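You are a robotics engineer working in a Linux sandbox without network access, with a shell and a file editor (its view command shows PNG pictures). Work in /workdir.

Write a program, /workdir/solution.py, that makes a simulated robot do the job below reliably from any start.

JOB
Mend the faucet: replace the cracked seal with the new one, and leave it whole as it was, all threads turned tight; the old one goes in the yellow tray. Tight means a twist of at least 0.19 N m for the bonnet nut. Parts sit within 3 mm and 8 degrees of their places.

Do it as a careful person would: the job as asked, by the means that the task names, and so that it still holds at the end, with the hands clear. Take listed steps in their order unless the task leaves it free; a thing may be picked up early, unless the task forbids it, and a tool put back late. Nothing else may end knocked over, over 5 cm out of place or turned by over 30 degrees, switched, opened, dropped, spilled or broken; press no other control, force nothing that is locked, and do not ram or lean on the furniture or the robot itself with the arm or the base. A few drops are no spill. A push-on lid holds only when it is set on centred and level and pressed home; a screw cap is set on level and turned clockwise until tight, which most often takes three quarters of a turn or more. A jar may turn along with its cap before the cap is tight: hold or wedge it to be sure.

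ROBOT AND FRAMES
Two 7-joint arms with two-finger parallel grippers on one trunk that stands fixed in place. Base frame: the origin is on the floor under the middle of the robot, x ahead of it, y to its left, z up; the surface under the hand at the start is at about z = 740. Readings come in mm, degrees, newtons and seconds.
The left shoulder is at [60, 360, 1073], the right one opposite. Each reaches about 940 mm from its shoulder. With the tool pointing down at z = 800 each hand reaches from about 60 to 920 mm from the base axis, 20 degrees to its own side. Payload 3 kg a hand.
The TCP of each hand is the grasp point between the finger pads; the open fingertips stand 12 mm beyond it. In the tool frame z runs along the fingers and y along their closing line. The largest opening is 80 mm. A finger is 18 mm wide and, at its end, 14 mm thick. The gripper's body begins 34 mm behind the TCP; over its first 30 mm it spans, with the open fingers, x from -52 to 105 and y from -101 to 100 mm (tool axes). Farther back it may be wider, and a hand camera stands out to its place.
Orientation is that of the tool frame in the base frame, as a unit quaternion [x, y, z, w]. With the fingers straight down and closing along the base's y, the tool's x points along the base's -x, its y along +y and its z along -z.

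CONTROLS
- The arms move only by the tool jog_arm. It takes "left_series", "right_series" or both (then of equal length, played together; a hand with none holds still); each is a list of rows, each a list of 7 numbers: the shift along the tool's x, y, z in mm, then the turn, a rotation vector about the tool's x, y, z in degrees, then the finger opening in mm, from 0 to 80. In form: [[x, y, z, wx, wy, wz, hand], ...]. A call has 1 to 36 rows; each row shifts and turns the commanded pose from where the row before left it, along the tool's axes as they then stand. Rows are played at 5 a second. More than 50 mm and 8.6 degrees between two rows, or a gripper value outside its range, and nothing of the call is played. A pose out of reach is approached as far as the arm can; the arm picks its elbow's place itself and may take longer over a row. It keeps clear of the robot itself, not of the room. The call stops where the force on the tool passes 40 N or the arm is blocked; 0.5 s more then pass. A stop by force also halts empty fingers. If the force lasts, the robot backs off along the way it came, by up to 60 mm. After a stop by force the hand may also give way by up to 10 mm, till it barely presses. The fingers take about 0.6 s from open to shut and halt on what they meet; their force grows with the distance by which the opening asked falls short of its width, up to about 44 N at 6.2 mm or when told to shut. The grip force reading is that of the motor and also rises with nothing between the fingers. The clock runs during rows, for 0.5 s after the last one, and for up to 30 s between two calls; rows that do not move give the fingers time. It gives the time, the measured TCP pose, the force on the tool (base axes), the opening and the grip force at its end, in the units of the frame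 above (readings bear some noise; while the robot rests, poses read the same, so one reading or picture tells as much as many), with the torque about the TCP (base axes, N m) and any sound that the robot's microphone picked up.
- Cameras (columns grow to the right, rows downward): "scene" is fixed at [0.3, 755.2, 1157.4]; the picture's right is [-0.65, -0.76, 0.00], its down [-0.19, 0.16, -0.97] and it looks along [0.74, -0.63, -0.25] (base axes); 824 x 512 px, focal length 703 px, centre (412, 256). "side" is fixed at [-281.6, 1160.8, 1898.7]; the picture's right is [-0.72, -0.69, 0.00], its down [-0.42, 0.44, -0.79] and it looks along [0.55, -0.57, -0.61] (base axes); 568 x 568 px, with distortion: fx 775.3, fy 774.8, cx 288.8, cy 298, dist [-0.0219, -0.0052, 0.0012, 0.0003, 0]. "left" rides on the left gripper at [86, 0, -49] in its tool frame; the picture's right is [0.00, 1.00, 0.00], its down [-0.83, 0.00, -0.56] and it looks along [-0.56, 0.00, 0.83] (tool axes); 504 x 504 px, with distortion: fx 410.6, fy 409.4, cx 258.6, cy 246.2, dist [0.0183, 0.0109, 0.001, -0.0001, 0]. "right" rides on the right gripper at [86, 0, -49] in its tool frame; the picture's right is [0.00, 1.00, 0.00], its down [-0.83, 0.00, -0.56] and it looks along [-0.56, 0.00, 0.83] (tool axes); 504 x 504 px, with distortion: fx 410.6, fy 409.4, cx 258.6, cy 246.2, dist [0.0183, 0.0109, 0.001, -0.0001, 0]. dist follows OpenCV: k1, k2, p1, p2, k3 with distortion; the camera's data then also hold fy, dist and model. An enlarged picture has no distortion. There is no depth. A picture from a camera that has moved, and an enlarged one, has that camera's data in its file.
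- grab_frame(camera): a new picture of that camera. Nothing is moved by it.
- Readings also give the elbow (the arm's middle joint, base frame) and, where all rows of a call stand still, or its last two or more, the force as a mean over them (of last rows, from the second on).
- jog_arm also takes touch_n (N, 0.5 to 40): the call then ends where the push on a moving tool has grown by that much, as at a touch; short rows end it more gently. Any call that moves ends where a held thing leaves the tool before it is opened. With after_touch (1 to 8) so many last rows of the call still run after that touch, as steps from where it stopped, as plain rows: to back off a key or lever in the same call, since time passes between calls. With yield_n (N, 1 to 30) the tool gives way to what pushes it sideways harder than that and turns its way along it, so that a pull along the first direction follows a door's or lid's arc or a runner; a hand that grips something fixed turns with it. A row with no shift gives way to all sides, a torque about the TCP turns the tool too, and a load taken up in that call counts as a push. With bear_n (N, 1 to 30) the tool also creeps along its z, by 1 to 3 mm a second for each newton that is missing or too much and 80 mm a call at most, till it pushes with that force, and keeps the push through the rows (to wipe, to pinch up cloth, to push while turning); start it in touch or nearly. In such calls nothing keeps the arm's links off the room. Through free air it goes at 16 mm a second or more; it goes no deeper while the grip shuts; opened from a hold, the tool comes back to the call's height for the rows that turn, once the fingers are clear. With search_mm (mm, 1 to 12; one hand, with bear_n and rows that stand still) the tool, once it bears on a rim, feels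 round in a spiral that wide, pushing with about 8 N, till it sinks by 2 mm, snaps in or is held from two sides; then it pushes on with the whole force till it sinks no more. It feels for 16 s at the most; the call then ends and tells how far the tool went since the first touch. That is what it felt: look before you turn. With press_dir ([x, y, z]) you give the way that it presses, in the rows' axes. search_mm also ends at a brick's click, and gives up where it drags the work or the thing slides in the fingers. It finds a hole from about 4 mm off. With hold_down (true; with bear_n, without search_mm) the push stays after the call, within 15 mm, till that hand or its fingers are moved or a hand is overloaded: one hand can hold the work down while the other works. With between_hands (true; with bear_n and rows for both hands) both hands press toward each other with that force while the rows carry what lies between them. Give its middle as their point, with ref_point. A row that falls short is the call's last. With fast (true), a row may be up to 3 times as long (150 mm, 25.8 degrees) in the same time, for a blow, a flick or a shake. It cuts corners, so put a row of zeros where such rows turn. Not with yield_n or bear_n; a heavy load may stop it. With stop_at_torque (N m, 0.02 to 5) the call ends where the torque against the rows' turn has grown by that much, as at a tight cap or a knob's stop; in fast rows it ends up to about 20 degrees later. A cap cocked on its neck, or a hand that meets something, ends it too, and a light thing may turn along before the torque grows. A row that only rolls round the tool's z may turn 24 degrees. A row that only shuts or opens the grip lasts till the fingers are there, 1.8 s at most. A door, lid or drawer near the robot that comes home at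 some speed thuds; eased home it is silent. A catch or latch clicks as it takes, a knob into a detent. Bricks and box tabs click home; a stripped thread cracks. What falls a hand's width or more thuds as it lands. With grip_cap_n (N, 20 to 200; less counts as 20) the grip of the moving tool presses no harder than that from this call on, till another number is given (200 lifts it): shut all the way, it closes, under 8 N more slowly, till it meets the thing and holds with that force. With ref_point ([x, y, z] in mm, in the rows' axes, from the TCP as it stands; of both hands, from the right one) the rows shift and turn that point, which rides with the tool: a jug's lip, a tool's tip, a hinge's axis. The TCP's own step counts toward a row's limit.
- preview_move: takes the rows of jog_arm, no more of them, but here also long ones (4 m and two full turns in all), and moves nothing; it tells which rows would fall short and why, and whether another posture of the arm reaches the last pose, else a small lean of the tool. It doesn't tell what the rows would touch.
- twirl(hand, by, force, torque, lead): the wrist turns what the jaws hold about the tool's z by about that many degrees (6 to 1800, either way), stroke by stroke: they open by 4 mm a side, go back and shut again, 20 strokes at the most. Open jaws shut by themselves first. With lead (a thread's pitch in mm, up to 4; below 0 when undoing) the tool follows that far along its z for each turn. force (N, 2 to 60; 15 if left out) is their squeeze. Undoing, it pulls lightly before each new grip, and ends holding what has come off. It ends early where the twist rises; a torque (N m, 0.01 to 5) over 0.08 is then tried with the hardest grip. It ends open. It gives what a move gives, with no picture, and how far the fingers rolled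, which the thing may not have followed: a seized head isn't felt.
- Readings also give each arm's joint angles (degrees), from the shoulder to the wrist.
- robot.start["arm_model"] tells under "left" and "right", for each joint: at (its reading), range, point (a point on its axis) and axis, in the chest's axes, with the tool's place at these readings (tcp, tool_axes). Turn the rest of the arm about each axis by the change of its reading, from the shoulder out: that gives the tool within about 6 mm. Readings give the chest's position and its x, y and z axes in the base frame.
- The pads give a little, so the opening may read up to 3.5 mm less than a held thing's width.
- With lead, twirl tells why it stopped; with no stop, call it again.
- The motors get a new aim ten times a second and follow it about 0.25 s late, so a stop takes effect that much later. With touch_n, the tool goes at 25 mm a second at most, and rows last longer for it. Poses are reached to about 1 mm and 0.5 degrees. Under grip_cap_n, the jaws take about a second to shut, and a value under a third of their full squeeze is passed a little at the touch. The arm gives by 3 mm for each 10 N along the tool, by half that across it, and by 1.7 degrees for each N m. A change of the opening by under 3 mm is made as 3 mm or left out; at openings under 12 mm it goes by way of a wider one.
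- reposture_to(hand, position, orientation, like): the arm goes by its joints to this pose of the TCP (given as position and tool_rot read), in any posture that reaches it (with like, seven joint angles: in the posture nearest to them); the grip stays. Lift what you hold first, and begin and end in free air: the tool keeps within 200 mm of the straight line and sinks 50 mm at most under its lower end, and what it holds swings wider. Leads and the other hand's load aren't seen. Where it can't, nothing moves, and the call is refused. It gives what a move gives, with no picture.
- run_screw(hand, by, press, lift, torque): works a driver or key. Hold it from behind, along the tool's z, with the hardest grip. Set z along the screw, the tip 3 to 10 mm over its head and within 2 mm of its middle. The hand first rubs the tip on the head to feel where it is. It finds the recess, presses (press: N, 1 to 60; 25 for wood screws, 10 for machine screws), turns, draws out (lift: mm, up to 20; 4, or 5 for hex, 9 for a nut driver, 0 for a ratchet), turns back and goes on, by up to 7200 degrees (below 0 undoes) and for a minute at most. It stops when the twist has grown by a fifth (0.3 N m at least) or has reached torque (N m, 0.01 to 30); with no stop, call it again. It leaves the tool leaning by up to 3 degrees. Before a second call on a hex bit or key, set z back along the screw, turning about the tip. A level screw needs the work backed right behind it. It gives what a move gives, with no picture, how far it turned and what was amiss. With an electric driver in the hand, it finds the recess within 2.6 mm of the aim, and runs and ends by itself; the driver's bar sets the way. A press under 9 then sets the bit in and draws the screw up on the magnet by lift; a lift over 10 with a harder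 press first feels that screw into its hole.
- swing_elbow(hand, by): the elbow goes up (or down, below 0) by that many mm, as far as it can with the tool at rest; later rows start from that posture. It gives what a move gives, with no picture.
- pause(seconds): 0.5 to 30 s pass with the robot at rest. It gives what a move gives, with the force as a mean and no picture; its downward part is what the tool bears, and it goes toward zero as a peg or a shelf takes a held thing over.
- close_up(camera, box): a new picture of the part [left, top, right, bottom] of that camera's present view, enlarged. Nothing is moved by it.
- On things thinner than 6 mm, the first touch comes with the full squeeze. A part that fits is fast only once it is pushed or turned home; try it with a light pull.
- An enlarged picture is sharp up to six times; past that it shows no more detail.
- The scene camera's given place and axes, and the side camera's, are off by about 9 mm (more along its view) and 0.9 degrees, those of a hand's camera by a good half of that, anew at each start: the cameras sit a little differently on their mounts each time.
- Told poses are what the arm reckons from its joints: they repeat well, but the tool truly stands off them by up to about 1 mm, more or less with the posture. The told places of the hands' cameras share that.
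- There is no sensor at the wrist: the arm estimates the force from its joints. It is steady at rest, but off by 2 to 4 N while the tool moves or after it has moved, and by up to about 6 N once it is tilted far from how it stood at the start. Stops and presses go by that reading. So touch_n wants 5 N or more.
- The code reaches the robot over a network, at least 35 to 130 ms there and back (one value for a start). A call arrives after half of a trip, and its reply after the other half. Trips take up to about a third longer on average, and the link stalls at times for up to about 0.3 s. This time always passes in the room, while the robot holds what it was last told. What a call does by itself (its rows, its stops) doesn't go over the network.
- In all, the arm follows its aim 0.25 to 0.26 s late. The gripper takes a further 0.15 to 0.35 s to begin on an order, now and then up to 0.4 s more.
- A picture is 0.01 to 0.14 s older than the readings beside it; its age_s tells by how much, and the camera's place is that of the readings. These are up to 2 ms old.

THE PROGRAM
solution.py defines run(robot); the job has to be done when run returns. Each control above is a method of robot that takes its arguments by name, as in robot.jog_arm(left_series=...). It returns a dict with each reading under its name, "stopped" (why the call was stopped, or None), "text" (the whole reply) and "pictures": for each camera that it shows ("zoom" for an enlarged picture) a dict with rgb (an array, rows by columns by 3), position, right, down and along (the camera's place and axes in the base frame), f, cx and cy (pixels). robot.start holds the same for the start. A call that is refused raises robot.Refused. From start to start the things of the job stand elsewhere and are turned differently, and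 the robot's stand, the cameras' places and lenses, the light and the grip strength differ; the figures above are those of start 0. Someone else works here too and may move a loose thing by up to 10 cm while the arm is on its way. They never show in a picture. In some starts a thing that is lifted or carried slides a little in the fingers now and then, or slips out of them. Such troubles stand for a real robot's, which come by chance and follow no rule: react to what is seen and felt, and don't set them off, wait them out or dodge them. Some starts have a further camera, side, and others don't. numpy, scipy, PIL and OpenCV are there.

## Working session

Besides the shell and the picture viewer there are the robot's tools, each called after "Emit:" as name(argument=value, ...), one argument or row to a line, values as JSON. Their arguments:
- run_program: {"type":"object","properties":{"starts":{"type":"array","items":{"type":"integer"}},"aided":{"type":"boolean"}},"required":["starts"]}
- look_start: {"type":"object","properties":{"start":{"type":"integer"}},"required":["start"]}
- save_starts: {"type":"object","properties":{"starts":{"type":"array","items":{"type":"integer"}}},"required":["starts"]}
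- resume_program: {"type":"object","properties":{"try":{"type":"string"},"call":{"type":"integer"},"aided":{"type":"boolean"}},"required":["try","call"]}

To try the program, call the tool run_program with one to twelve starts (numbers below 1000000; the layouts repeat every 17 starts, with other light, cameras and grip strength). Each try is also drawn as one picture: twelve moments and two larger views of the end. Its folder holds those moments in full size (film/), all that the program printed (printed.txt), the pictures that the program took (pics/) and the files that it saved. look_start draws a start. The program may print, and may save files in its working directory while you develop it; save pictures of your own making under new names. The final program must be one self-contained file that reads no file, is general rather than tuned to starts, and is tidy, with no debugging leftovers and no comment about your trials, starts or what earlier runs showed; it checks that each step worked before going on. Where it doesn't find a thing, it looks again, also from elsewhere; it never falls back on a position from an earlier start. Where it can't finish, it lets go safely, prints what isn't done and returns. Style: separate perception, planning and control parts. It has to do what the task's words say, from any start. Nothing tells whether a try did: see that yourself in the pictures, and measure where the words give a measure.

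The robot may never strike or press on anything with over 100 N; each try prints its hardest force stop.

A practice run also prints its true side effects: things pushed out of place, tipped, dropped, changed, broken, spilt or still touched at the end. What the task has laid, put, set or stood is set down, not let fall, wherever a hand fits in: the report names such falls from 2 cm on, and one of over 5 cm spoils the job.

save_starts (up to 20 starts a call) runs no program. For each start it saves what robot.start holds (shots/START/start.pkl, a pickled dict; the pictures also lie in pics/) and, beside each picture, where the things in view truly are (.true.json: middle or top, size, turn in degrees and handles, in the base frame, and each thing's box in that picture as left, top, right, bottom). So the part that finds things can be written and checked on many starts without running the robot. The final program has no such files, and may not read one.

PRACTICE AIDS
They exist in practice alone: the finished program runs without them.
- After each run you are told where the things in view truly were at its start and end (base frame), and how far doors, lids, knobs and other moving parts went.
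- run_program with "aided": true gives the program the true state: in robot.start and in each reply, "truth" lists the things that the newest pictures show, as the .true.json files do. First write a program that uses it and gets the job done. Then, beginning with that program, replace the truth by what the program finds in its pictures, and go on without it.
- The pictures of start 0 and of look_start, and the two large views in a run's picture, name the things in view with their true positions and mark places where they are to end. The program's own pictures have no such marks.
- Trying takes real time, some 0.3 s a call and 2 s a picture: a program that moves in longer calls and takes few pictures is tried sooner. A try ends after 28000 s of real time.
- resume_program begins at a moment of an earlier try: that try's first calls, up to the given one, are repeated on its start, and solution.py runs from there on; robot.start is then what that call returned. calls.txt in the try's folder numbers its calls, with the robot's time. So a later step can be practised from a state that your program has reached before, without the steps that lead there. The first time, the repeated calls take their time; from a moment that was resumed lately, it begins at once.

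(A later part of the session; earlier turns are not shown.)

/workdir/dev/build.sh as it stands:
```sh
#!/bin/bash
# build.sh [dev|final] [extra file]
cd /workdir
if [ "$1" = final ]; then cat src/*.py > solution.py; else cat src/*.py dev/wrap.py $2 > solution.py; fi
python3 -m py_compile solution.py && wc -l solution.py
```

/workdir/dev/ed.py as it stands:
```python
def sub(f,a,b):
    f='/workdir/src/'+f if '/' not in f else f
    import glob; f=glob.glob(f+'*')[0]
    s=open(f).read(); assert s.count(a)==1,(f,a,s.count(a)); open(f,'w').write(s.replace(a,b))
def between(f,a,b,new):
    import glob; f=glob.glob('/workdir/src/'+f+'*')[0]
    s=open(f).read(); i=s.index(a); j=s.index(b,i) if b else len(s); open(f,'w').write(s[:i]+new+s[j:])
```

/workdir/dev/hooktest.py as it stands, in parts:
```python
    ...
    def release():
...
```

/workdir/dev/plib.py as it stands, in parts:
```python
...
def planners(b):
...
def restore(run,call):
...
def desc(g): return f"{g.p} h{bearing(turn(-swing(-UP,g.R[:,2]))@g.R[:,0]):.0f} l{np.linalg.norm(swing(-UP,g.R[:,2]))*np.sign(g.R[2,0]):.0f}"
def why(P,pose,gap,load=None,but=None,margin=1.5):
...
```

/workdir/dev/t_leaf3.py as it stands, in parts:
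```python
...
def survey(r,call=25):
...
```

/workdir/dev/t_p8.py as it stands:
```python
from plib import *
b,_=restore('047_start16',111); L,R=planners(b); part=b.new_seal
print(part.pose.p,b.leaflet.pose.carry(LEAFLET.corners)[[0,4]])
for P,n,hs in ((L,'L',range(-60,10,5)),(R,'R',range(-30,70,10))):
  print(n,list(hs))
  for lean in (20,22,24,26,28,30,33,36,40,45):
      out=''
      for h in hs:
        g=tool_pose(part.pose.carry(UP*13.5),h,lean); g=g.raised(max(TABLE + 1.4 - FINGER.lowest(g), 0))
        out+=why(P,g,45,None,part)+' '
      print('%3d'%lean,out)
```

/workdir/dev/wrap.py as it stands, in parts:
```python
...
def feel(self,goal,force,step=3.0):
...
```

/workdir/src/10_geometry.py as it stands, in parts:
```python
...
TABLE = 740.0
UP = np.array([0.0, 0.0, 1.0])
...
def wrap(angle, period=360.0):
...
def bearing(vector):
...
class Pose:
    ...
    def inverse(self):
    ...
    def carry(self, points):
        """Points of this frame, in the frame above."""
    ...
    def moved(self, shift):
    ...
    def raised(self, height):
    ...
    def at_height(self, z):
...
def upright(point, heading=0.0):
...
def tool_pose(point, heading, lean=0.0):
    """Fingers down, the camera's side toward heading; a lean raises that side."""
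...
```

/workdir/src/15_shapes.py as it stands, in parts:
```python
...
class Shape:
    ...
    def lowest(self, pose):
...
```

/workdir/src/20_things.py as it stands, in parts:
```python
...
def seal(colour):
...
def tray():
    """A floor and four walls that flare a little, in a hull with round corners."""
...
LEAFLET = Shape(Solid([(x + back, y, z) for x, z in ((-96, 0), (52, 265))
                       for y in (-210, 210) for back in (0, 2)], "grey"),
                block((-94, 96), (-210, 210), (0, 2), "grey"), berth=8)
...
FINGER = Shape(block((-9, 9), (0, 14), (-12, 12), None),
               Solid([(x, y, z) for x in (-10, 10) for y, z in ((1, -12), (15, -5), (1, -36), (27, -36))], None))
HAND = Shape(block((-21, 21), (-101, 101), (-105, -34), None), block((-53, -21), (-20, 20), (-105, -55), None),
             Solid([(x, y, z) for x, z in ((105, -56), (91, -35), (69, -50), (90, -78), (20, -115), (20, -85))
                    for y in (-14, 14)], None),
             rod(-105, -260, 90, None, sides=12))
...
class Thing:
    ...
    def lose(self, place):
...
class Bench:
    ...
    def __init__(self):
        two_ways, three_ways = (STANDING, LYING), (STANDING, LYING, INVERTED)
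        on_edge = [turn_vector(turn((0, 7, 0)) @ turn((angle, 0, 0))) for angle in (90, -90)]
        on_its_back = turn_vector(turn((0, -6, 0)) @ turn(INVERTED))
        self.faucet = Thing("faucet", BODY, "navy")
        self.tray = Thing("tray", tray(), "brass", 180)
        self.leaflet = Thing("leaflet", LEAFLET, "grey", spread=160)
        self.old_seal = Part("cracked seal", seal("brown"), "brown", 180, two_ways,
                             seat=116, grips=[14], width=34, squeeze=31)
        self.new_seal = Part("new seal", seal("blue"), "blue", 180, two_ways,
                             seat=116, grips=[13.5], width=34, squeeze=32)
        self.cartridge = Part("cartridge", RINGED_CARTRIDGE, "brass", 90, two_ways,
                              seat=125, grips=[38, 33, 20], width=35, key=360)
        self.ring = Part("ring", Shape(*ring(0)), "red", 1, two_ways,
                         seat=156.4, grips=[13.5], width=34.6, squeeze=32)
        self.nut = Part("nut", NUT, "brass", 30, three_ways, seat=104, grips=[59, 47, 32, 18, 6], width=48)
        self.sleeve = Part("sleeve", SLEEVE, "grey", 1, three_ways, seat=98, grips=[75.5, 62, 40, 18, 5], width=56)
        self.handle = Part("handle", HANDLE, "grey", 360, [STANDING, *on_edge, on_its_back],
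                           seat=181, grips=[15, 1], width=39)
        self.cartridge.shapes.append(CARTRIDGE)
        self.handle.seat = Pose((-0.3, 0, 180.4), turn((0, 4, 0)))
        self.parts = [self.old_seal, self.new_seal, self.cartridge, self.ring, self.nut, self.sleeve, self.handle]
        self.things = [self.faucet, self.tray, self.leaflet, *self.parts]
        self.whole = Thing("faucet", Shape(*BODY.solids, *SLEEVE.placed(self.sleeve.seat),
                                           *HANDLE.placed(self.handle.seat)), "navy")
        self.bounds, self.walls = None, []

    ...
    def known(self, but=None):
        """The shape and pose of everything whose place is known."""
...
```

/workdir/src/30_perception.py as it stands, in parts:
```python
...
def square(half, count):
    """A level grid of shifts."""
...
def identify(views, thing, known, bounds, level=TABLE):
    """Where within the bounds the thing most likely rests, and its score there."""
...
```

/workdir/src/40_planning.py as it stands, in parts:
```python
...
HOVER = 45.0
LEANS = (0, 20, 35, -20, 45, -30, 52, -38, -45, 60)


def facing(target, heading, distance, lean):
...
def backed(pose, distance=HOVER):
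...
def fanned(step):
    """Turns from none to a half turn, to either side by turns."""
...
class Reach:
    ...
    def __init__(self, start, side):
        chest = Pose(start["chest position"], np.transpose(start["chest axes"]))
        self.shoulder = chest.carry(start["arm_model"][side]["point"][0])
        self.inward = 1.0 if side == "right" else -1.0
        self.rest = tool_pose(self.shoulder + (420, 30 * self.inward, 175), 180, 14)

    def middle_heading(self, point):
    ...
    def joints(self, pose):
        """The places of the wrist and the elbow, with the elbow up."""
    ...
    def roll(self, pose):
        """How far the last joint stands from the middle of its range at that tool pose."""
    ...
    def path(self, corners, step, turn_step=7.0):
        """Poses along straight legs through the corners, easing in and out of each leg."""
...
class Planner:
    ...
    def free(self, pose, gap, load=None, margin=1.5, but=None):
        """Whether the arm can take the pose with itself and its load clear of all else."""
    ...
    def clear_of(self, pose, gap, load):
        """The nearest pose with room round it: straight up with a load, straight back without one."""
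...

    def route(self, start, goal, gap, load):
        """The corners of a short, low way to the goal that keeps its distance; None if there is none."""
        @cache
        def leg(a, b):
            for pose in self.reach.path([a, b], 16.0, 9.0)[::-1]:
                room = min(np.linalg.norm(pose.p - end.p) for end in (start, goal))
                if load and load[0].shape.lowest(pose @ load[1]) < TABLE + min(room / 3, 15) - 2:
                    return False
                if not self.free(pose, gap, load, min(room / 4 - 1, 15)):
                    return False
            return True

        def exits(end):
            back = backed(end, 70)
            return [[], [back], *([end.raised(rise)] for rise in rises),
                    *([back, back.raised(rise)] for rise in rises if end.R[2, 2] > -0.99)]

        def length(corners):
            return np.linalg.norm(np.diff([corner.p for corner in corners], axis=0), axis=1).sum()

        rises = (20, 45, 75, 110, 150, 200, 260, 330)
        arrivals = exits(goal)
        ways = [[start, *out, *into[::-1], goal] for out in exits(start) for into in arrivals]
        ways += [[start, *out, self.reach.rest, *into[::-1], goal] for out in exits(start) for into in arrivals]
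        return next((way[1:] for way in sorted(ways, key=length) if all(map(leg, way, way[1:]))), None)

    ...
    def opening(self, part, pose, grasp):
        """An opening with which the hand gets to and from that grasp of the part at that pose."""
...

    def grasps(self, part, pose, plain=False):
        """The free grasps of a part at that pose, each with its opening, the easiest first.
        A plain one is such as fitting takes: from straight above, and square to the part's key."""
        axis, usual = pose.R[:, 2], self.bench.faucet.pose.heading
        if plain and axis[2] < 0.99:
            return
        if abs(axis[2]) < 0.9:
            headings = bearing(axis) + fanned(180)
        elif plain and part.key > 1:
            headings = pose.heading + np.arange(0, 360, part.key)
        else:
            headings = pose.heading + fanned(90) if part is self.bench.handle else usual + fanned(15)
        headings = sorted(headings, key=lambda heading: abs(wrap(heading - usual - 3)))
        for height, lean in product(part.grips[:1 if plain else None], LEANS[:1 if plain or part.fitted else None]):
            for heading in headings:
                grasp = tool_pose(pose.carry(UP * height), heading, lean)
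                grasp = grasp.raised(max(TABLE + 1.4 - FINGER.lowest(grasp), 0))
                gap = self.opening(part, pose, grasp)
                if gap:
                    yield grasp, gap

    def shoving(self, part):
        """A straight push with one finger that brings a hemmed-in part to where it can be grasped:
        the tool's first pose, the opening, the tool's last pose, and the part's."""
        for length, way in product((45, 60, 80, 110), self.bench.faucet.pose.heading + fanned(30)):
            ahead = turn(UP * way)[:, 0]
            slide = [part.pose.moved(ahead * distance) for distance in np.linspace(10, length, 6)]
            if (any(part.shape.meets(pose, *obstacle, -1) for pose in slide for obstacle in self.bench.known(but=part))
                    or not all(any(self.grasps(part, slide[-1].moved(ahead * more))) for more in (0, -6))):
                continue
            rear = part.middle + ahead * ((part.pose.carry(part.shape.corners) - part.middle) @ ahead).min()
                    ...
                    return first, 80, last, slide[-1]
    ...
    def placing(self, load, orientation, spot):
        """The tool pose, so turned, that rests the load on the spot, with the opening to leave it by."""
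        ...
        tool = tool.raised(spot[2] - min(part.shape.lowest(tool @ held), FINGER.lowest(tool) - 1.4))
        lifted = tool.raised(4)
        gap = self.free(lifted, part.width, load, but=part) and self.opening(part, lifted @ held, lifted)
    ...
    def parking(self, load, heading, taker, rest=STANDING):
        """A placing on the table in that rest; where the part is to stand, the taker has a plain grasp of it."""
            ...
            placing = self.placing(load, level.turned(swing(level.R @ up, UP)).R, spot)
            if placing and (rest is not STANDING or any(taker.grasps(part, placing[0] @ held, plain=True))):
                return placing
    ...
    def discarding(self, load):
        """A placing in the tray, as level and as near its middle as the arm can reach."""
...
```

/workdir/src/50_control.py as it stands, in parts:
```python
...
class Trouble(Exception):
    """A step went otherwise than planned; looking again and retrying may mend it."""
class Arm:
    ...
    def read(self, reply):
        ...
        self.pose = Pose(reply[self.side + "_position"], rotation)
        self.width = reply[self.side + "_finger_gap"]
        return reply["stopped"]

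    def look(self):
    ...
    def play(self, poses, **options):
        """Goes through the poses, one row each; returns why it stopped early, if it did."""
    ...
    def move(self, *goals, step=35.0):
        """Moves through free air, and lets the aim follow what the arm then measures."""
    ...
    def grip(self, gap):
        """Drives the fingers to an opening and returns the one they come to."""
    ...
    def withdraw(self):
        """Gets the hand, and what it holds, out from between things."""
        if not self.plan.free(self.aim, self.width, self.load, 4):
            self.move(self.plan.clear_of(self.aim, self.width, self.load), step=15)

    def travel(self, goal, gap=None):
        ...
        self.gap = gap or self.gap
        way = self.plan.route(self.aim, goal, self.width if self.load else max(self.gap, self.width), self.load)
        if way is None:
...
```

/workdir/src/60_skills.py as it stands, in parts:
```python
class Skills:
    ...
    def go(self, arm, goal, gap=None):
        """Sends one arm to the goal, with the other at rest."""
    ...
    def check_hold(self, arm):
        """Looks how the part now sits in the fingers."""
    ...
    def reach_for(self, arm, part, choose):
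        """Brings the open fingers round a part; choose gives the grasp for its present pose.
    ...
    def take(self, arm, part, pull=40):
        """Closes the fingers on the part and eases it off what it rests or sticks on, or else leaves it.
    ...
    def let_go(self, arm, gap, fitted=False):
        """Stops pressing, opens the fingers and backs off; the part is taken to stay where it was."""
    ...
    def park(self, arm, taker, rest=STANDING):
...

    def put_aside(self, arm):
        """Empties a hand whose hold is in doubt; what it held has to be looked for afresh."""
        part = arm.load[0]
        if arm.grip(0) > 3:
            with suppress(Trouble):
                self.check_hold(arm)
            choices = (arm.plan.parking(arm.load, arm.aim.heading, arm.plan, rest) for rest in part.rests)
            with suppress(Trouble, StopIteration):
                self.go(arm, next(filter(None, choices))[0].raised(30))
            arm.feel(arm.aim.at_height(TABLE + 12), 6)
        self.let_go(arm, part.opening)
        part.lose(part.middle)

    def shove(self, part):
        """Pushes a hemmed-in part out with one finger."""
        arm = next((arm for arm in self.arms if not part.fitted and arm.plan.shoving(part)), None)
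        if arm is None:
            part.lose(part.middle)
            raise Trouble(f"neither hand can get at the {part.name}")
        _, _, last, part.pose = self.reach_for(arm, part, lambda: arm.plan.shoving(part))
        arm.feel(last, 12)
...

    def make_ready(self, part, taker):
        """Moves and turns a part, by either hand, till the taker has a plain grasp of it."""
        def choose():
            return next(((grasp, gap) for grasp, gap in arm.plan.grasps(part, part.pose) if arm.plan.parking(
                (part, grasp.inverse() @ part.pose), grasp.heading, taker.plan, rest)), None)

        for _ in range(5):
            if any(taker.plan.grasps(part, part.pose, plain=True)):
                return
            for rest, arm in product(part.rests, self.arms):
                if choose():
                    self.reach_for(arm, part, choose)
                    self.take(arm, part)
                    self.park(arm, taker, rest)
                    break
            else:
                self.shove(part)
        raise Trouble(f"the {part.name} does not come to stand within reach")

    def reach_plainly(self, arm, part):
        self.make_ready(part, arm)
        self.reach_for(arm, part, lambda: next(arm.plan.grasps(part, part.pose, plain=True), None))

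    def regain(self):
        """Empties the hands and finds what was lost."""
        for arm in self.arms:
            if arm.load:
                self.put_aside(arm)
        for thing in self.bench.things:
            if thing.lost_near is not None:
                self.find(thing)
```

```bash
cd /workdir/dev; cat > /tmp/e.py <<'EOF'
from ed import *
sub('40','''        self.inward = 1.0 if side == "right" else -1.0
''','''        self.inward = 1.0 if side == "right" else -1.0
        self.middle_roll = np.mean(start["arm_model"][side]["range"][-1])
''')
sub('50','''        self.width = reply[self.side + "_finger_gap"]
''','''        self.width = reply[self.side + "_finger_gap"]
        self.roll = self.reach.inward * (self.reach.middle_roll - reply[self.side + "_joint angles"][-1])
''')
sub('50','''        """Gets the hand, and what it holds, out from between things."""
        if not self.plan.free(self.aim, self.width, self.load, 4):
            self.move(self.plan.clear_of(self.aim, self.width, self.load), step=15)
''','''        """Gets the hand and its load out from between things, and unwinds a wrist that a twirl left wound up."""
        if not self.plan.free(self.aim, self.width, self.load, 4):
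            self.move(self.plan.clear_of(self.aim, self.width, self.load), step=15)
        if abs(self.roll - self.reach.roll(self.aim)) > 180:
            self.play([self.aim @ upright((0, 0, 0), np.sign(self.roll) * angle) for angle in range(8, 97, 8)])
''')
between('60','    def put_aside(self, arm):','    def shove(','''    def put_aside(self, arm):
        """Empties a hand whose hold is in doubt; what it held has to be looked for afresh."""
        part = arm.load[0]
        if arm.grip(0) > 3:
            with suppress(Trouble):
                self.check_hold(arm)
            choices = (arm.plan.parking(arm.load, arm.aim.heading, arm.plan, rest) for rest in part.rests)
            for tool, _ in islice(filter(None, choices), 1):
                self.go(arm, tool.raised(30))
        self.lower_and_leave(arm)

    def lower_and_leave(self, arm):
        """Lowers whatever is in the fingers till it bears on something, and lets go."""
        part = arm.load[0]
        if arm.width > 3:
            arm.feel(arm.aim.at_height(TABLE + 12), 8)
        self.let_go(arm, part.opening)
        part.lose(part.middle)

''')
sub('70','''        for arm in self.arms:
            with suppress(Trouble, self.robot.Refused):
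                if arm.load:
                    self.put_aside(arm)
''','''        for arm, release in product(self.arms, (self.put_aside, self.lower_and_leave)):
            with suppress(Trouble, self.robot.Refused):
                if arm.load:
                    release(arm)
''')
sub('20','"grey", spread=160)','"grey", spread=80)')
sub('40','lifted = tool.raised(4)','lifted = tool.raised(5)')
EOF
python3 /tmp/e.py; cat > t_p9.py <<'EOF'
from plib import *
for run,call in (('047_start0',112),('047_start13',91)):
  b,_=restore(run,call); L,R=planners(b); seal=b.old_seal
  if '13' in run: b.leaflet.pose=upright((772,422,740),13)
  else: print(b.leaflet.pose.p,b.leaflet.pose.heading)
  load = seal, tool_pose(UP * seal.grips[0], 0).inverse()
  for P in (L,R):
    t0=time.time(); d=P.discarding(load); print(run,b.tray.pose.p,d and desc(d[0]),time.time()-t0)
EOF
python3 t_p9.py; cat > t_leaf4.py <<'EOF'
from t_leaf3 import *
import glob,time
for r in sorted(glob.glob('/workdir/runs/047*'))+sorted(glob.glob('/workdir/runs/041*')):
    call=int(sorted(glob.glob(r+'/state_*'))[0][-7:-4])
    b,vs,T=survey(r,call)
    t=T['faucet leaflet']; t0=time.time()
    p,s=identify(vs,b.leaflet,b.known(but=b.leaflet),b.bounds)
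    print(r,p.p,round(p.heading),round(s,2),t['centre'],t['yaw']+90,round(time.time()-t0))
EOF
python3 t_leaf4.py
```

```text
[786.6 413.2 741. ] 6.470974296743693
047_start0 [898.5 -77.4 739.6] None 0.11170840263366699
047_start0 [898.5 -77.4 739.6] None 0.13094425201416016
047_start13 [884.1 -58.2 739.6] None 0.07474207878112793
047_start13 [884.1 -58.2 739.6] None 0.15084028244018555
/workdir/runs/047_start0 [911.99 313.52 740.44] -83 0.18 [786.0, 413.0, 873.0] 6.0 4
/workdir/runs/047_start13 [903.26 351.76 740.25] -77 0.27 [769.0, 422.0, 873.0] 13.0 4
/workdir/runs/047_start16 [857.92 382.27 740.7 ] -11 0.39 [855.0, 381.0, 873.0] -12.0 4
/workdir/runs/047_start7 [889.44 258.03 740.41] 9 0.39 [885.0, 259.0, 873.0] 10.0 5
/workdir/runs/041_start1 [909.77 277.15 740.41] -5 0.33 [906.0, 277.0, 873.0] -5.0 5
/workdir/runs/041_start3 [956.37 392.12 740.19] -74 0.28 [816.0, 470.0, 873.0] 15.0 4Traceback (most recent call last):
  File "/tmp/e.py", line 1, in <module>
    from ed import *
ModuleNotFoundError: No module named 'ed'
```

```bash
cd /workdir/dev; python3 - < /tmp/e.py; python3 t_p9.py; python3 t_leaf4.py
```

```text
[786.6 413.2 741. ] 6.470974296743693
047_start0 [898.5 -77.4 739.6] None 0.08336973190307617
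047_start0 [898.5 -77.4 739.6] [878.5 -77.9 765.7] h-1 l40 0.2443678379058838
047_start13 [884.1 -58.2 739.6] None 0.13826489448547363
047_start13 [884.1 -58.2 739.6] [866.5 -63.6 764.5] h20 l28 0.18184494972229004
/workdir/runs/047_start0 [787.1  413.37 740.85] 6 0.45 [786.0, 413.0, 873.0] 6.0 4
/workdir/runs/047_start13 [770.31 422.83 740.73] 12 0.46 [769.0, 422.0, 873.0] 13.0 4
/workdir/runs/047_start16 [857.92 382.27 740.7 ] -11 0.39 [855.0, 381.0, 873.0] -12.0 3
/workdir/runs/047_start7 [889.44 258.03 740.41] 9 0.39 [885.0, 259.0, 873.0] 10.0 4
/workdir/runs/041_start1 [909.77 277.15 740.41] -5 0.33 [906.0, 277.0, 873.0] -5.0 4
/workdir/runs/041_start3 [817.32 472.16 740.67] 15 0.36 [816.0, 470.0, 873.0] 15.0 4
```

```bash
cd /workdir/dev; python3 t_p8.py; python3 - <<'EOF'
from plib import *
b,_=restore('047_start16',111)
for t in b.things:
    if t.pose is not None: print(t.name,t.pose.p,round(t.pose.heading))
print(b.bounds)
EOF
```

```text
[864.2  54.3 740.5] [[ 722.   195.6  740.5]
 [ 867.2  165.6 1005.3]]
L [-60, -55, -50, -45, -40, -35, -30, -25, -20, -15, -10, -5, 0, 5]
 20 .  .  .  .  .  .  .  .  .  .  .  .  .  .  
 22 .  .  .  .  .  .  .  .  .  .  .  .  .  .  
 24 .  .  .  .  .  ok wF wF wF wF wF .  .  .  
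 26 .  .  .  ,  ,  ,  wF wF wF wF wF wF wF .  
 28 .  .  ,  ,  ,  ,  wF wF wF wF wF wF wF wF 
 30 .  ,  ,  ,  ,  ,  wF wF wF wF wF wF wF wF 
 33 ,  ,  ,  ,  ,  ,  wF wF wF wF wF wF wF wF 
 36 ,  ,  ,  ,  ,  ,  wF wF wF wF wF wF wF wF 
 40 ,  ,  ,  ,  ,  ,  ,  wF wF wF wF wF wF wF 
 45 hL ,  ,  ,  ,  ,  ,  wF wF wF wF wF wF wF 
R [-30, -20, -10, 0, 10, 20, 30, 40, 50, 60]
 20 .  .  .  .  .  .  .  .  .  .  
 22 .  .  .  .  .  .  .  .  .  .  
 24 .  .  .  .  .  .  .  .  .  .  
 26 .  .  .  .  .  .  .  .  .  .  
 28 .  .  .  .  .  .  .  .  .  .  
 30 .  .  .  .  .  .  .  .  .  .  
 33 .  .  .  .  .  .  .  .  .  .  
 36 .  .  .  .  .  .  .  .  .  .  
 40 .  .  .  .  .  .  .  .  .  .  
 45 .  .  .  .  .  .  .  .  .  .  
faucet [671.7  69.4 740. ] 90
tray [ 715.  -170.7  739.9] -57
leaflet [857.9 382.3 740.7] -11
cracked seal [ 700.  -147.1  744.2] 143
new seal [864.2  54.3 740.5] 54
cartridge [421.  225.2 740.2] 96
nut [510.2 -74.8 739.9] -129
sleeve [539.4 285.3 739.8] 94
handle [510.3  69.  739.7] 90
[[ 300. -585.]
 [1035.  710.]]
```

```bash
cd /workdir/dev; cat > t_p8.py <<'EOF'
from plib import *
b,_=restore('047_start16',111); L,R=planners(b); part=b.new_seal
for P,n,hs in ((L,'L',range(110,190,5)),):
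  print(n,' ',' '.join('%3d'%h for h in hs))
  for lean in range(-20,-36,-1):
      out=''
      for h in hs:
        g=tool_pose(part.pose.carry(UP*13.5),h,lean); g=g.raised(max(TABLE + 1.4 - FINGER.lowest(g), 0))
        out+=' '+why(P,g,45,None,part)+' '
      print('%3d'%lean,out, np.linalg.norm(P.reach.joints(tool_pose(g.p,140,lean))[0]-P.reach.shoulder).round(),HAND.lowest(g).round(1))
EOF
python3 t_p8.py
```

```text
L   110 115 120 125 130 135 140 145 150 155 160 165 170 175 180 185
-20  .   .   .   .   .   .   .   .   .   .   .   .   .   .   .   .   726.0 757.5
-21  .   .   .   .   .   .   .   .   .   .   .   .   .   .   .   .   724.0 755.9
-22  .   .   .   .   .   .   .   .   .   .   .   .   .   .   .   .   722.0 754.3
-23  .   .   .   .   .   .   .   .   .   hF  hF  .   .   .   .   .   720.0 752.6
-24  .   .   .   .   .   .   .   hF  hF  hF  hF  hF  wF  .   .   .   718.0 751.0
-25  .   .   .   .   .   .   ok  hF  hF  hF  hF  hF  wF  hF  hF  .   716.0 749.3
-26  .   .   .   .   .   ok  ok  hF  hF  hF  hF  hF  wF  hF  hF  .   715.0 747.7
-27  .   .   .   .   .   ok  wF  hF  hF  hF  hF  hF  hF  hF  hF  hF  713.0 746.1
-28  .   .   .   .   hL  ok  wF  hF  hF  hF  hF  hF  hF  hF  hF  hF  711.0 744.4
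-29  .   .   .   .   .   .   .   .   .   .   .   .   .   .   .   .   710.0 742.8
-30  .   .   .   .   .   .   .   .   .   .   .   .   .   .   .   .   708.0 741.1
-31  .   .   .   .   .   .   .   .   .   .   .   .   .   .   .   .   707.0 739.5
-32  .   .   .   .   .   .   .   .   .   .   .   .   .   .   .   .   705.0 737.8
-33  .   .   .   .   .   .   .   .   .   .   .   .   .   .   .   .   704.0 736.2
-34  .   .   .   .   .   .   .   .   .   .   .   .   .   .   .   .   703.0 734.5
-35  .   .   .   .   .   .   .   .   .   .   .   .   .   .   .   .   702.0 732.9
```

```bash
cd /workdir/dev; python3 - <<'EOF'
from ed import *
between('40','    def grasps(self, part, pose, plain=False):','    def shoving(','''    def grasps(self, part, pose, leans=LEANS, step=15):
        """The free grasps of a part at that pose, each with its opening, the easiest first."""
        axis, usual = pose.R[:, 2], self.bench.faucet.pose.heading
        if abs(axis[2]) < 0.9:
            headings = bearing(axis) + fanned(180)
        else:
            headings = pose.heading + fanned(90) if part is self.bench.handle else usual + fanned(step)
        return self.tried(part, pose, part.grips, [0] if part.fitted else leans, headings)

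    def plain_grasps(self, part, pose):
        """The grasps that fitting takes: from straight above, and square to the part's key."""
        usual = self.bench.faucet.pose.heading
        headings = pose.heading + np.arange(0, 360, part.key) if part.key > 1 else usual + fanned(15)
        return self.tried(part, pose, part.grips[:1], [0], headings if pose.R[2, 2] > 0.99 else [])

    def tried(self, part, pose, heights, leans, headings):
        usual = self.bench.faucet.pose.heading
        headings = sorted(headings, key=lambda heading: abs(wrap(heading - usual - 3)))
        for height, lean, heading in product(heights, leans, headings):
            grasp = tool_pose(pose.carry(UP * height), heading, lean)
            grasp = grasp.raised(max(TABLE + 1.4 - FINGER.lowest(grasp), 0))
            gap = self.opening(part, pose, grasp)
            if gap:
                yield grasp, gap

''')
sub('40','any(taker.grasps(part, placing[0] @ held, plain=True))','any(taker.plain_grasps(part, placing[0] @ held))')
sub('40','''LEANS = (0, 20, 35, -20, 45, -30, 52, -38, -45, 60)
''','''LEANS = (0, 20, 35, -20, 45, -30, 52, -38, -45, 60)
SEARCHES = ((LEANS, 15), (sorted(range(-44, 61, 3), key=abs), 5))
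''')
between('60','    def make_ready(self, part, taker):','    def regain(','''    def make_ready(self, part, taker):
        """Moves and turns a part, by either hand, till the taker has a plain grasp of it."""
        def choose():
            return next(((grasp, gap) for grasp, gap in arm.plan.grasps(part, part.pose, *search) if arm.plan.parking(
                (part, grasp.inverse() @ part.pose), grasp.heading, taker.plan, rest)), None)

        for _ in range(5):
            if any(taker.plan.plain_grasps(part, part.pose)):
                return
            for search, rest, arm in product(SEARCHES, part.rests, self.arms):
                if choose():
                    self.reach_for(arm, part, choose)
                    self.take(arm, part)
                    self.park(arm, taker, rest)
                    break
            else:
                self.shove(part)
        raise Trouble(f"the {part.name} does not come to stand within reach")

    def reach_plainly(self, arm, part):
        self.make_ready(part, arm)
        self.reach_for(arm, part, lambda: next(arm.plan.plain_grasps(part, part.pose), None))

''')
EOF
cat > t_p8.py <<'EOF'
from plib import *
b,_=restore('047_start16',111); L,R=planners(b); part=b.new_seal
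for s in SEARCHES:
  for P in (L,R):
    t0=time.time(); print([(desc(g),gap) for g,gap in P.grasps(part,part.pose,*s)],time.time()-t0)
g,gap=next(L.grasps(part,part.pose,*s))
t0=time.time(); w=L.route(L.reach.rest,backed(g),gap,None); print([desc(x) for x in w],time.time()-t0)
load=(part,g.inverse()@part.pose); part.pose=None
t0=time.time(); p=L.parking(load,g.heading,L); print(desc(p[0]),time.time()-t0)
print(why(L,g.raised(16),34,load), L.free(g.raised(16),34,load,4), desc(L.clear_of(g.raised(16),34,load)))
t0=time.time(); w=L.route(L.clear_of(g.raised(16),34,load),p[0].raised(25),34,load); print([desc(x) for x in w],time.time()-t0)
EOF
python3 t_p8.py
```

```text
[] 0.2609903812408447
[] 0.1272289752960205
[('[864.2  54.3 756.1] h135 l-26', 56), ('[864.2  54.3 756.1] h140 l-26', 56)] 2.4201552867889404
[] 1.3600327968597412Traceback (most recent call last):
  File "/workdir/dev/t_p8.py", line 7, in <module>
    t0=time.time(); w=L.route(L.reach.rest,backed(g),gap,None); print([desc(x) for x in w],time.time()-t0)
                                                                                        ^
TypeError: 'NoneType' object is not iterable
```

```bash
cd /workdir/dev; cat > /tmp/t.py <<'EOF'
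from plib import *
b,_=restore('047_start16',111); L,R=planners(b); part=b.new_seal
g,gap=next(L.grasps(part,part.pose,*SEARCHES[1]))
for k in range(0,130,10):
    print(k,[why(L,backed(g,k),gap,None,None,m) for m in (1.5,5,10,15)],'  up',[why(L,g.raised(k),gap,None,None,m) for m in (1.5,5,10,15)])
for rise in (0,20,45,110,200):
    print(rise,''.join(why(L,p,gap,None,None,15) for p in L.reach.path([L.reach.rest,backed(g,115).raised(rise)],16,9)))
EOF
python3 - < /tmp/t.py
```

```text
0 ['ok', 'ok', 'fF', 'fN']   up ['ok', 'ok', 'fF', 'fN']
10 ['ok', 'ok', 'fF', 'fN']   up ['ok', 'ok', 'hL', 'fN']
20 ['ok', 'ok', 'fF', 'fN']   up ['ok', 'ok', 'hL', 'fN']
30 ['ok', 'ok', 'hL', 'fF']   up ['ok', 'ok', 'ok', 'hL']
40 ['ok', 'ok', 'hL', 'hL']   up ['ok', 'ok', 'ok', 'hL']
50 ['ok', 'ok', 'hL', 'hL']   up ['ok', 'ok', 'ok', 'hL']
60 ['ok', 'ok', 'hL', 'hL']   up ['ok', 'ok', 'ok', 'hL']
70 ['ok', 'hL', 'hL', 'hL']   up ['ok', 'ok', 'ok', 'ok']
80 ['ok', 'hL', 'hL', 'hL']   up ['ok', 'ok', 'ok', 'ok']
90 ['hL', 'hL', 'hL', 'hL']   up ['ok', 'ok', 'ok', 'ok']
100 ['hL', 'hL', 'hL', 'hL']   up ['ok', 'ok', 'ok', 'ok']
110 ['hL', 'hL', 'hL', 'hL']   up ['ok', 'ok', 'ok', 'ok']
120 ['hL', 'hL', 'hL', 'hL']   up ['ok', 'ok', 'ok', 'hL']
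0 okokokokokokokokokokokokokokokokokokokokokokokokokokokokokfLfLfLfLfLfLhLhL
20 okokokokokokokokokokokokokokokokokokokokokokokokokokokokokfLfLfLfLfLfLhLhL
45 okokokokokokokokokokokokokokokokokokokokokokokokokokokokokhLfLfLfLfLfLfL
110 okokokokokokokokokokokokokokokokokokokokokokokokokokokokokhLfLfLfL
200 okokokokokokokokokokokokokokokokokokokokokokokokokokokokokok
```

```bash
cd /workdir/dev; python3 - <<'EOF'
from ed import *
sub('40','''    def route(self, start, goal, gap, load):
        """The corners of a short, low way to the goal that keeps its distance; None if there is none."""''','''    def route(self, start, goal, gap, load, distance):
        """The corners of a short, low way to the goal that keeps that distance; None if there is none."""''')
sub('40','min(room / 4 - 1, 15)):','min(room / 4 - 1, distance)):')
between('50','        way = self.plan.route(',None,'''        gap = self.width if self.load else max(self.gap, self.width)
        for distance, step in ((15, 25 if self.load else 35), (4, 10)):
            way = self.plan.route(self.aim, goal, gap, self.load, distance)
            if way:
                return self.move(*way, step=step)
        raise Trouble(f"the {self.side} hand has no free way to its goal")
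''')
EOF
sed -i 's/gap,None); print/gap,None,4); print/; s/34,load); print(\[desc/34,load,4); print([desc/' t_p8.py; python3 t_p8.py; tail -15 ../src/50*
```

```text
[] 0.17338323593139648
[] 0.07910704612731934
[('[864.2  54.3 756.1] h135 l-26', 56), ('[864.2  54.3 756.1] h140 l-26', 56)] 2.398174524307251
[] 1.0853638648986816
        if not self.plan.free(self.aim, self.width, self.load, 4):
            self.move(self.plan.clear_of(self.aim, self.width, self.load), step=15)
        if abs(self.roll - self.reach.roll(self.aim)) > 180:
            self.play([self.aim @ upright((0, 0, 0), np.sign(self.roll) * angle) for angle in range(8, 97, 8)])

    def travel(self, goal, gap=None):
        """Goes to the goal round whatever is in the way; an empty hand opens to gap meanwhile."""
        self.withdraw()
        self.gap = gap or self.gap
        gap = self.width if self.load else max(self.gap, self.width)
        for distance, step in ((15, 25 if self.load else 35), (4, 10)):
            way = self.plan.route(self.aim, goal, gap, self.load, distance)
            if way:
                return self.move(*way, step=step)
        raise Trouble(f"the {self.side} hand has no free way to its goal")Traceback (most recent call last):
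  File "/workdir/dev/t_p8.py", line 7, in <module>
    t0=time.time(); w=L.route(L.reach.rest,backed(g),gap,None,4); print([desc(x) for x in w],time.time()-t0)
                                                                                          ^
TypeError: 'NoneType' object is not iterable
```

```bash
cd /workdir/dev; cat > /tmp/t.py <<'EOF'
from plib import *
b,_=restore('047_start16',111); L,R=planners(b); part=b.new_seal
g,gap=next(L.grasps(part,part.pose,*SEARCHES[1])); h=backed(g)
print('up',[why(L,h.raised(k),gap,None,None,4) for k in range(0,330,15)])
for rise in (0,20,45,110,200,260,330):
    print(rise,''.join(why(L,p,gap,None,None,4) for p in L.reach.path([L.reach.rest,h.raised(rise)],16,9)))
print(b.leaflet.pose.carry(LEAFLET.corners).round())
print(h.carry(HAND.solids[0].corners).round())
EOF
python3 - < /tmp/t.py
```

```text
up ['ok', 'ok', 'ok', 'ok', 'ok', 'hL', 'hL', 'hL', 'hL', 'hL', 'hL', 'hL', 'ok', 'ok', 'ok', 'ok', 'ok', 'ok', 'ok', 'ok', 'ok', 'ok']
0 okokokokokokokokokokokokokokokokokokokokokokokokokokokokokokhLfLfLfLhLhLhLhLokokok
20 okokokokokokokokokokokokokokokokokokokokokokokokokokokokokokhLhLfLfLfLhLhLhLhLokok
45 okokokokokokokokokokokokokokokokokokokokokokokokokokokokokokhLhLhLhLfLhLhLhLokok
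110 okokokokokokokokokokokokokokokokokokokokokokokokokokokokokokhLhLhLhLhLhLhL
200 okokokokokokokokokokokokokokokokokokokokokokokokokokokokokokokokokok
260 okokokokokokokokokokokokokokokokokokokokokokokokokokokokokokokok
330 okokokokokokokokokokokokokokokokokokokokokokokokokokokokokokok
[[ 722.  196.  740.]
 [ 724.  195.  740.]
 [ 806.  607.  741.]
 [ 808.  607.  741.]
 [ 867.  166. 1005.]
 [ 869.  165. 1005.]
 [ 951.  577. 1006.]
 [ 953.  577. 1006.]
 [ 724.  195.  740.]
 [ 724.  195.  742.]
 [ 808.  607.  741.]
 [ 808.  607.  743.]
 [ 910.  157.  740.]
 [ 910.  157.  742.]
 [ 994.  569.  741.]
 [ 994.  569.  743.]]
[[760.  16. 900.]
 [782.  -6. 836.]
 [902. 159. 900.]
 [924. 137. 836.]
 [733.  43. 882.]
 [755.  21. 818.]
 [876. 186. 882.]
 [898. 164. 818.]]
```

```bash
cd /workdir/dev; python3 - <<'EOF'
from ed import *
sub('40','''        def exits(end):
            back = backed(end, 70)
            return [[], [back], *([end.raised(rise)] for rise in rises),
''','''        def climb(way):
            """Steps upward, and aside where something overhangs."""
            for _ in range(9):
                steps = (way[-1].raised(25).moved(shift) for shift in sorted(square(18, 3), key=np.linalg.norm))
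                way += islice((pose for pose in steps if leg(way[-1], pose)), 1)
            return way[1:]

        def exits(end):
            back = backed(end, 70)
            return [[], [back], climb([end]), *([end.raised(rise)] for rise in rises),
''')
sub('40','''        arrivals = exits(goal)
        ways = [[start, *out, *into[::-1], goal] for out in exits(start) for into in arrivals]
        ways += [[start, *out, self.reach.rest, *into[::-1], goal] for out in exits(start) for into in arrivals]
''','''        ways = [[start, *out, *via, *into[::-1], goal]
                for via, out, into in product(([], [self.reach.rest]), exits(start), exits(goal))]
''')
EOF
sed -i 's/gap,None,4); print(\[desc(x) for x in w\]/gap,None,4); print(L.route(L.reach.rest,backed(g),gap,None,15) is None,[desc(x) for x in w]/' t_p8.py; python3 t_p8.py
```

```text
[] 0.26863908767700195
[] 0.12830114364624023
[('[864.2  54.3 756.1] h135 l-26', 56), ('[864.2  54.3 756.1] h140 l-26', 56)] 2.9453155994415283
[] 1.3757681846618652
False ['[ 850.3   32.2 1021.6] h135 l-26', '[850.3  32.2 996.6] h135 l-26', '[850.3  32.2 971.6] h135 l-26', '[850.3  32.2 946.6] h135 l-26', '[850.3  32.2 921.6] h135 l-26', '[850.3  32.2 896.6] h135 l-26', '[850.3  50.2 871.6] h135 l-26', '[850.3  68.2 846.6] h135 l-26', '[850.3  68.2 821.6] h135 l-26', '[850.3  68.2 796.6] h135 l-26'] 4.127750873565674
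[420.  375.  756.1] h135 l-26 0.07244563102722168
ok True [864.2  54.3 772.1] h135 l-26
['[864.2  54.3 797.1] h135 l-26', '[864.2  54.3 822.1] h135 l-26', '[864.2  54.3 847.1] h135 l-26', '[864.2  54.3 872.1] h135 l-26', '[864.2  54.3 897.1] h135 l-26', '[864.2  36.3 922.1] h135 l-26', '[864.2  36.3 947.1] h135 l-26', '[864.2  36.3 972.1] h135 l-26', '[864.2  36.3 997.1] h135 l-26', '[ 420.   375.  1006.1] h135 l-26', '[420.  375.  981.1] h135 l-26', '[420.  375.  956.1] h135 l-26', '[420.  375.  931.1] h135 l-26', '[420.  375.  906.1] h135 l-26', '[420.  375.  881.1] h135 l-26', '[420.  375.  856.1] h135 l-26', '[420.  375.  831.1] h135 l-26', '[420.  375.  806.1] h135 l-26', '[420.  375.  781.1] h135 l-26'] 13.375993490219116
```

```bash
cd /workdir; dev/build.sh dev; cat > dev/sum.sh <<'EOF'
#!/bin/bash
# short summary of the last n tries
cd /workdir; for d in $(ls -d runs/* | tail -${1:-1}); do echo "== $d"; grep -E 'Trying|Stopped|mended|END|STOPPED|heard|Error|File' $d/printed.txt | cut -c1-${W:-150} | uniq -c | head -${H:-25}; done
EOF
chmod +x dev/sum.sh
```

```text
1655 solution.py
```

Emit:
run_program(
  starts=[7,16,0,13],
  aided=true,
)

```text
start 7: the program ran to its end; ended at 758 s after 229 calls; force stops 0; side effects: none; picture: runs/048_start7/film.png
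truly, at the start (base frame, mm): new seal middle [711.0, -218.0, 744.0], turned 99.0 degrees; faucet handle middle [670.0, 7.0, 936.0], turned -90.0 degrees; trim sleeve middle [670.0, -30.0, 879.0], turned -90.0 degrees; scrap top [911.0, -172.0, 744.0], turned -102.0 degrees
truly, at the end (base frame, mm): new seal middle [711.0, -218.0, 744.0], turned 99.0 degrees; faucet cartridge middle [575.0, 259.0, 774.0], turned -90.0 degrees; pressure ring middle [575.0, 259.0, 775.0], turned -90.0 degrees; faucet handle middle [515.0, 79.0, 757.0], turned -90.0 degrees; bonnet nut middle [426.0, 229.0, 773.0], turned 61.0 degrees; trim sleeve middle [484.0, -95.0, 780.0], turned -83.0 degrees; cracked seal middle [902.0, -166.0, 748.0], turned -162.0 degrees; scrap top [911.0, -172.0, 744.0], turned -102.0 degrees

start 16: the program ran to its end; ended at 802 s after 236 calls; force stops 0; side effects: none; picture: runs/048_start16/film.png
truly, at the start (base frame, mm): new seal middle [863.0, 54.0, 744.0], turned -126.0 degrees; faucet handle middle [670.0, 107.0, 936.0], turned -90.0 degrees; trim sleeve middle [670.0, 70.0, 879.0], turned -90.0 degrees; scrap top [714.0, -170.0, 744.0], turned -57.0 degrees; yellow tray middle [714.0, -170.0, 752.0], turned -57.0 degrees
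truly, at the end (base frame, mm): new seal middle [670.0, 69.0, 860.0], turned -90.0 degrees; faucet handle middle [670.0, 106.0, 936.0], turned -90.0 degrees; trim sleeve middle [670.0, 70.0, 879.0], turned -90.0 degrees; cracked seal middle [700.0, -149.0, 748.0], turned 142.0 degrees; scrap top [712.0, -170.0, 744.0], turned -57.0 degrees

start 0: the program ran to its end; ended at 1033 s after 341 calls; force stops 0; side effects: none; picture: runs/048_start0/film.png
truly, at the start (base frame, mm): new seal middle [674.0, -53.0, 744.0], turned -175.0 degrees; faucet handle middle [670.0, 107.0, 936.0], turned -90.0 degrees; trim sleeve middle [670.0, 70.0, 879.0], turned -90.0 degrees; scrap top [900.0, -78.0, 744.0], turned -87.0 degrees
truly, at the end (base frame, mm): new seal middle [670.0, 70.0, 860.0], turned -89.0 degrees; faucet handle middle [671.0, 106.0, 936.0], turned -91.0 degrees; trim sleeve middle [670.0, 70.0, 879.0], turned -98.0 degrees; cracked seal middle [893.0, -80.0, 748.0], turned 179.0 degrees; scrap top [899.0, -78.0, 744.0], turned -87.0 degrees

start 13: the program ran to its end; ended at 898 s after 279 calls; force stops 0; side effects: none; picture: runs/048_start13/film.png
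truly, at the start (base frame, mm): new seal middle [725.0, -50.0, 744.0], turned -106.0 degrees; faucet handle middle [670.0, 107.0, 936.0], turned -90.0 degrees; trim sleeve middle [670.0, 70.0, 879.0], turned -90.0 degrees; scrap top [885.0, -57.0, 744.0], turned -74.0 degrees; faucet leaflet middle [769.0, 422.0, 873.0], turned -77.0 degrees
truly, at the end (base frame, mm): new seal middle [670.0, 70.0, 860.0], turned -89.0 degrees; faucet handle middle [670.0, 106.0, 936.0], turned -90.0 degrees; trim sleeve middle [670.0, 70.0, 879.0], turned -90.0 degrees; cracked seal middle [892.0, -56.0, 748.0], turned 27.0 degrees; scrap top [884.0, -57.0, 744.0], turned -74.0 degrees
```

```bash
cd /workdir; dev/sum.sh 4; grep -A40 "STEP put_on new seal" runs/048_start7/printed.txt | cut -c1-170 | head -50
```

```text
== runs/048_start0
      1    48 heard: pop
      1    STOPPED 201 stopped in row 6 (left hand): the held thing left the tool; the commanded pose i
      1 Trying again: stopped in row 6 (left hand): the held thing left the tool; the commanded pose is now the measured one
      1    295 heard: snap
      1    STOPPED 308 stopped in row 5 (left hand): the held thing left the tool; the commanded pose i
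      1 Trying again: stopped in row 5 (left hand): the held thing left the tool; the commanded pose is now the measured one
      1 The faucet is mended.
      1 END calls 341 t1033 cpu286 elbow-367.0
== runs/048_start13
      1    48 heard: pop
      1 Trying again: the new seal is not where it should be
      1    253 heard: snap
      1 The faucet is mended.
      1 END calls 279 t898 cpu246 elbow-364.0
== runs/048_start16
      1    48 heard: pop
      1    211 heard: snap
      1 The faucet is mended.
      1 END calls 236 t802 cpu204 elbow-368.1
== runs/048_start7
      1    48 heard: pop
      1    STOPPED 101 stopped in row 13 (left hand): the held thing left the tool; the commanded pose 
      1 Trying again: stopped in row 13 (left hand): the held thing left the tool; the commanded pose is now the measured one
      1    STOPPED 141 stopped in row 8 (left hand): the arm was blocked (forearm on something outside)
      1 Trying again: the fingers touched something on their way to the new seal
      1    STOPPED 147 stopped in row 9 (left hand): the arm was blocked (forearm on something outside)
      1 Trying again: the fingers touched something on their way to the new seal
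      1    STOPPED 153 stopped in row 9 (left hand): the arm was blocked (forearm on something outside)
      1 Trying again: the fingers touched something on their way to the new seal
      1 Trying again: the new seal is not in the fingers as it should be
      1    STOPPED 180 stopped in row 8 (left hand): the arm was blocked (forearm on something outside)
      1 Trying again: the fingers touched something on their way to the new seal
      1 Trying again: the left hand has no free way to its goal
      1 Trying again: the arm fell short of its goal
      1    STOPPED 199 stopped in row 8 (left hand): the arm was blocked (forearm on something outside)
      1 Trying again: the fingers touched something on their way to the new seal
      1    STOPPED 206 stopped in row 1 (left hand): the arm was blocked (forearm on something outside)
      1 Trying again: the new seal is not in the fingers as it should be
      1    STOPPED 227 stopped in row 8 (left hand): the arm was blocked (forearm on something outside)
      1 Stopped: the fingers touched something on their way to the new seal. Not done: put on the new seal, put on the cartridge, put on the ring, put on the 
      1 END calls 229 t758 cpu290 elbow-378.0
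STEP put_on new seal c135 t496 cpu157
  137 trk new seal s0.77 (711.1 -217.0 740.2) h99 t0.1 E(0.1 1.0 0.8)
  139 trk new seal s0.77 (710.9 -217.1 740.3) h99 t0.1 E(-0.1 0.9 0.9)
   STOPPED 141 stopped in row 8 (left hand): the arm was blocked (forearm on something outside)
  141 feel l (-19.6 5.6 28.6)>(-5.3 1.8 8.0) h-15 l35 w55.9 touch
Trying again: the fingers touched something on their way to the new seal
  143 trk new seal s0.77 (710.9 -217.1 740.3) h99 t0.1 E(-0.1 0.9 0.9)
  145 trk new seal s0.78 (710.9 -217.0 740.3) h99 t0.1 E(-0.1 1.0 0.9)
   STOPPED 147 stopped in row 9 (left hand): the arm was blocked (forearm on something outside)
  147 feel l (-19.8 5.2 28.5)>(5.9 -1.5 16.0) h-15 l35 w55.9 touch
Trying again: the fingers touched something on their way to the new seal
  149 trk new seal s0.78 (710.7 -217.3 740.3) h99 t0.2 E(-0.3 0.7 0.9)
  151 trk new seal s0.78 (710.8 -217.2 740.3) h99 t0.2 E(-0.1 0.8 0.9)
   STOPPED 153 stopped in row 9 (left hand): the arm was blocked (forearm on something outside)
  153 feel l (-20.2 5.1 28.9)>(-4.2 0.6 6.7) h-15 l35 w55.9 touch
Trying again: the fingers touched something on their way to the new seal
  155 trk new seal s0.77 (710.9 -217.2 740.3) h99 t0.2 E(-0.1 0.8 0.9)
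  157 trk new seal s0.78 (711.0 -217.2 740.3) h99 t0.2 E(0.1 0.8 0.9)
  159 feel l (-19.5 4.8 29.8)>(5.2 -1.7 13.8) h-15 l35 w55.9
  161 feel l (4.3 -1.0 -2.8)>(-0.5 -0.2 0.5) h-15 l35 w31.9
  162 held new seal s0.94 (710.7 -217.0 740.1) h99 t1.1 E(-0.2 1.0 0.7) mv(5.6 -1.7 -3.0)
  164 held new seal s0.11 (605.8 -219.7 767.5) h103 t0.6 E(-105.1 -1.7 28.1) mv(0.6 -0.0 2.3)
Trying again: the new seal is not in the fingers as it should be
  170 id new seal s0.60 (711.3 -217.3 740.0) h-81 t0.0 E(0.3 0.7 0.6) 15s
  174 id new seal s0.69 (710.5 -216.7 740.5) h-81 t0.0 E(-0.5 1.3 1.1) 26s
  176 trk new seal s0.78 (710.9 -217.1 740.3) h-81 t0.1 E(-0.1 0.9 0.9)
  178 trk new seal s0.77 (710.9 -217.1 740.2) h-81 t0.1 E(-0.1 0.9 0.8)
   STOPPED 180 stopped in row 8 (left hand): the arm was blocked (forearm on something outside)
  180 feel l (-18.9 4.5 29.1)>(6.0 -2.9 16.4) h-15 l35 w55.4 touch
Trying again: the fingers touched something on their way to the new seal
  182 trk new seal s0.78 (711.1 -217.1 740.2) h-81 t0.1 E(0.1 0.9 0.8)
  184 trk new seal s0.78 (711.0 -217.4 740.3) h-81 t0.1 E(0.0 0.6 0.9)
  186 feel l (-18.8 5.5 28.4)>(5.1 -2.0 15.4) h-15 l35 w55.4
  188 feel l (5.5 -2.5 0.1)>(5.4 -2.1 14.8) h-15 l35 w31.5
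  189 held new seal s0.95 (711.0 -216.7 740.3) h-81 t0.4 E(0.0 1.2 0.9) mv(-0.4 0.8 -15.4)
Trying again: the left hand has no free way to its goal
Trying again: the arm fell short of its goal
  195 trk new seal s0.78 (711.2 -216.9 740.3) h-81 t0.4 E(0.2 1.1 0.9)
  197 trk new seal s0.77 (710.8 -217.0 740.3) h-81 t0.4 E(-0.2 1.0 0.9)
   STOPPED 199 stopped in row 8 (left hand): the arm was blocked (forearm on something outside)
  199 feel l (-19.0 5.5 29.4)>(-5.0 1.7 9.3) h-15 l35 w55.6 touch
```

```bash
cd /workdir; sed -n '138,143p' runs/048_start7/calls.txt | cut -c1-300; ls runs/048_start7 runs/048_start7/film | head -60; cd dev; cat t_arm.py | head -40; python3 - <<'EOF'
from plib import *
b,_=restore('048_start7',135); L,R=planners(b); part=b.new_seal
g,gap=next(L.grasps(part,part.pose)); print(desc(g),L.reach.joints(g),L.reach.roll(g))
for m in (1.5,5,10,15,25): print(m,[why(L,backed(g,k),gap,None,part,m) for k in (0,20,45)])
EOF
```

```text
138 508.5 s jog_arm
139 508.6 s grab_frame
140 511.3 s jog_arm
141 513.5 s jog_arm
142 515.4 s jog_arm
143 515.5 s grab_frame
runs/048_start7:
calls.txt
film
film.png
log.json
pics
printed.txt
solution.py
state_025.pkl
state_042.pkl
state_058.pkl
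state_077.pkl
state_092.pkl
state_135.pkl

runs/048_start7/film:
00_0s.png
01_27s.png
02_63s.png
03_113s.png
04_135s.png
05_169s.png
06_322s.png
07_377s.png
08_468s.png
09_553s.png
10_654s.png
11_758s.png
from lib import *
exec(open('/workdir/src/40_planning.py').read())
ims=[]
for s,cam in ((5,'scene'),(4,'scene'),(0,'side'),(2,'scene')):
    S=pickle.load(open(f'/workdir/shots/{s}/start.pkl','rb')); p=S['pictures'][cam]
    v=View(p,Camera()); things=[]
    for side in ('left','right'):
        r=Reach(S,side); pose=Pose(S[side+'_position'],Rotation.from_quat(S[side+'_tool_rot']).as_matrix())
        things+=r.limbs(pose,80)[2:]
    im=cv2.resize((255*((np.exp(v.image)-30).clip(0,255)/255)**0.8).astype(np.uint8),None,fx=3,fy=3,interpolation=cv2.INTER_CUBIC); allp=[]
    for shape,pose in things:
        pts,_=shape.edges(pose,v.camera.p); px=v.project(pose.carry(pts))[0]; allp.append(px)
        for q in (px+0.5)*3-0.5: cv2.circle(im,(int(q[0]),int(q[1])),1,(0,255,0),-1)
    allp=np.vstack(allp); a=((allp.min(0)-12)*3).clip(0).astype(int); b=((allp.max(0)+12)*3).astype(int)
    ims.append(Image.fromarray(im[a[1]:b[1],a[0]:b[0]]))
sheet(ims[:3],width=2000)
[ 711.6 -217.   756.4] h-15 l35 (array([ 561.9, -114.3,  889.1]), array([ 295.8,  137.3, 1031.6])) -91.86365603734288
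1.5 ['ok', 'ok', 'ok']
5 ['ok', 'ok', 'ok']
10 ['wS', 'ok', 'ok']
15 ['wS', 'wS', 'ok']
25 ['hF', 'hF', 'hF']
```

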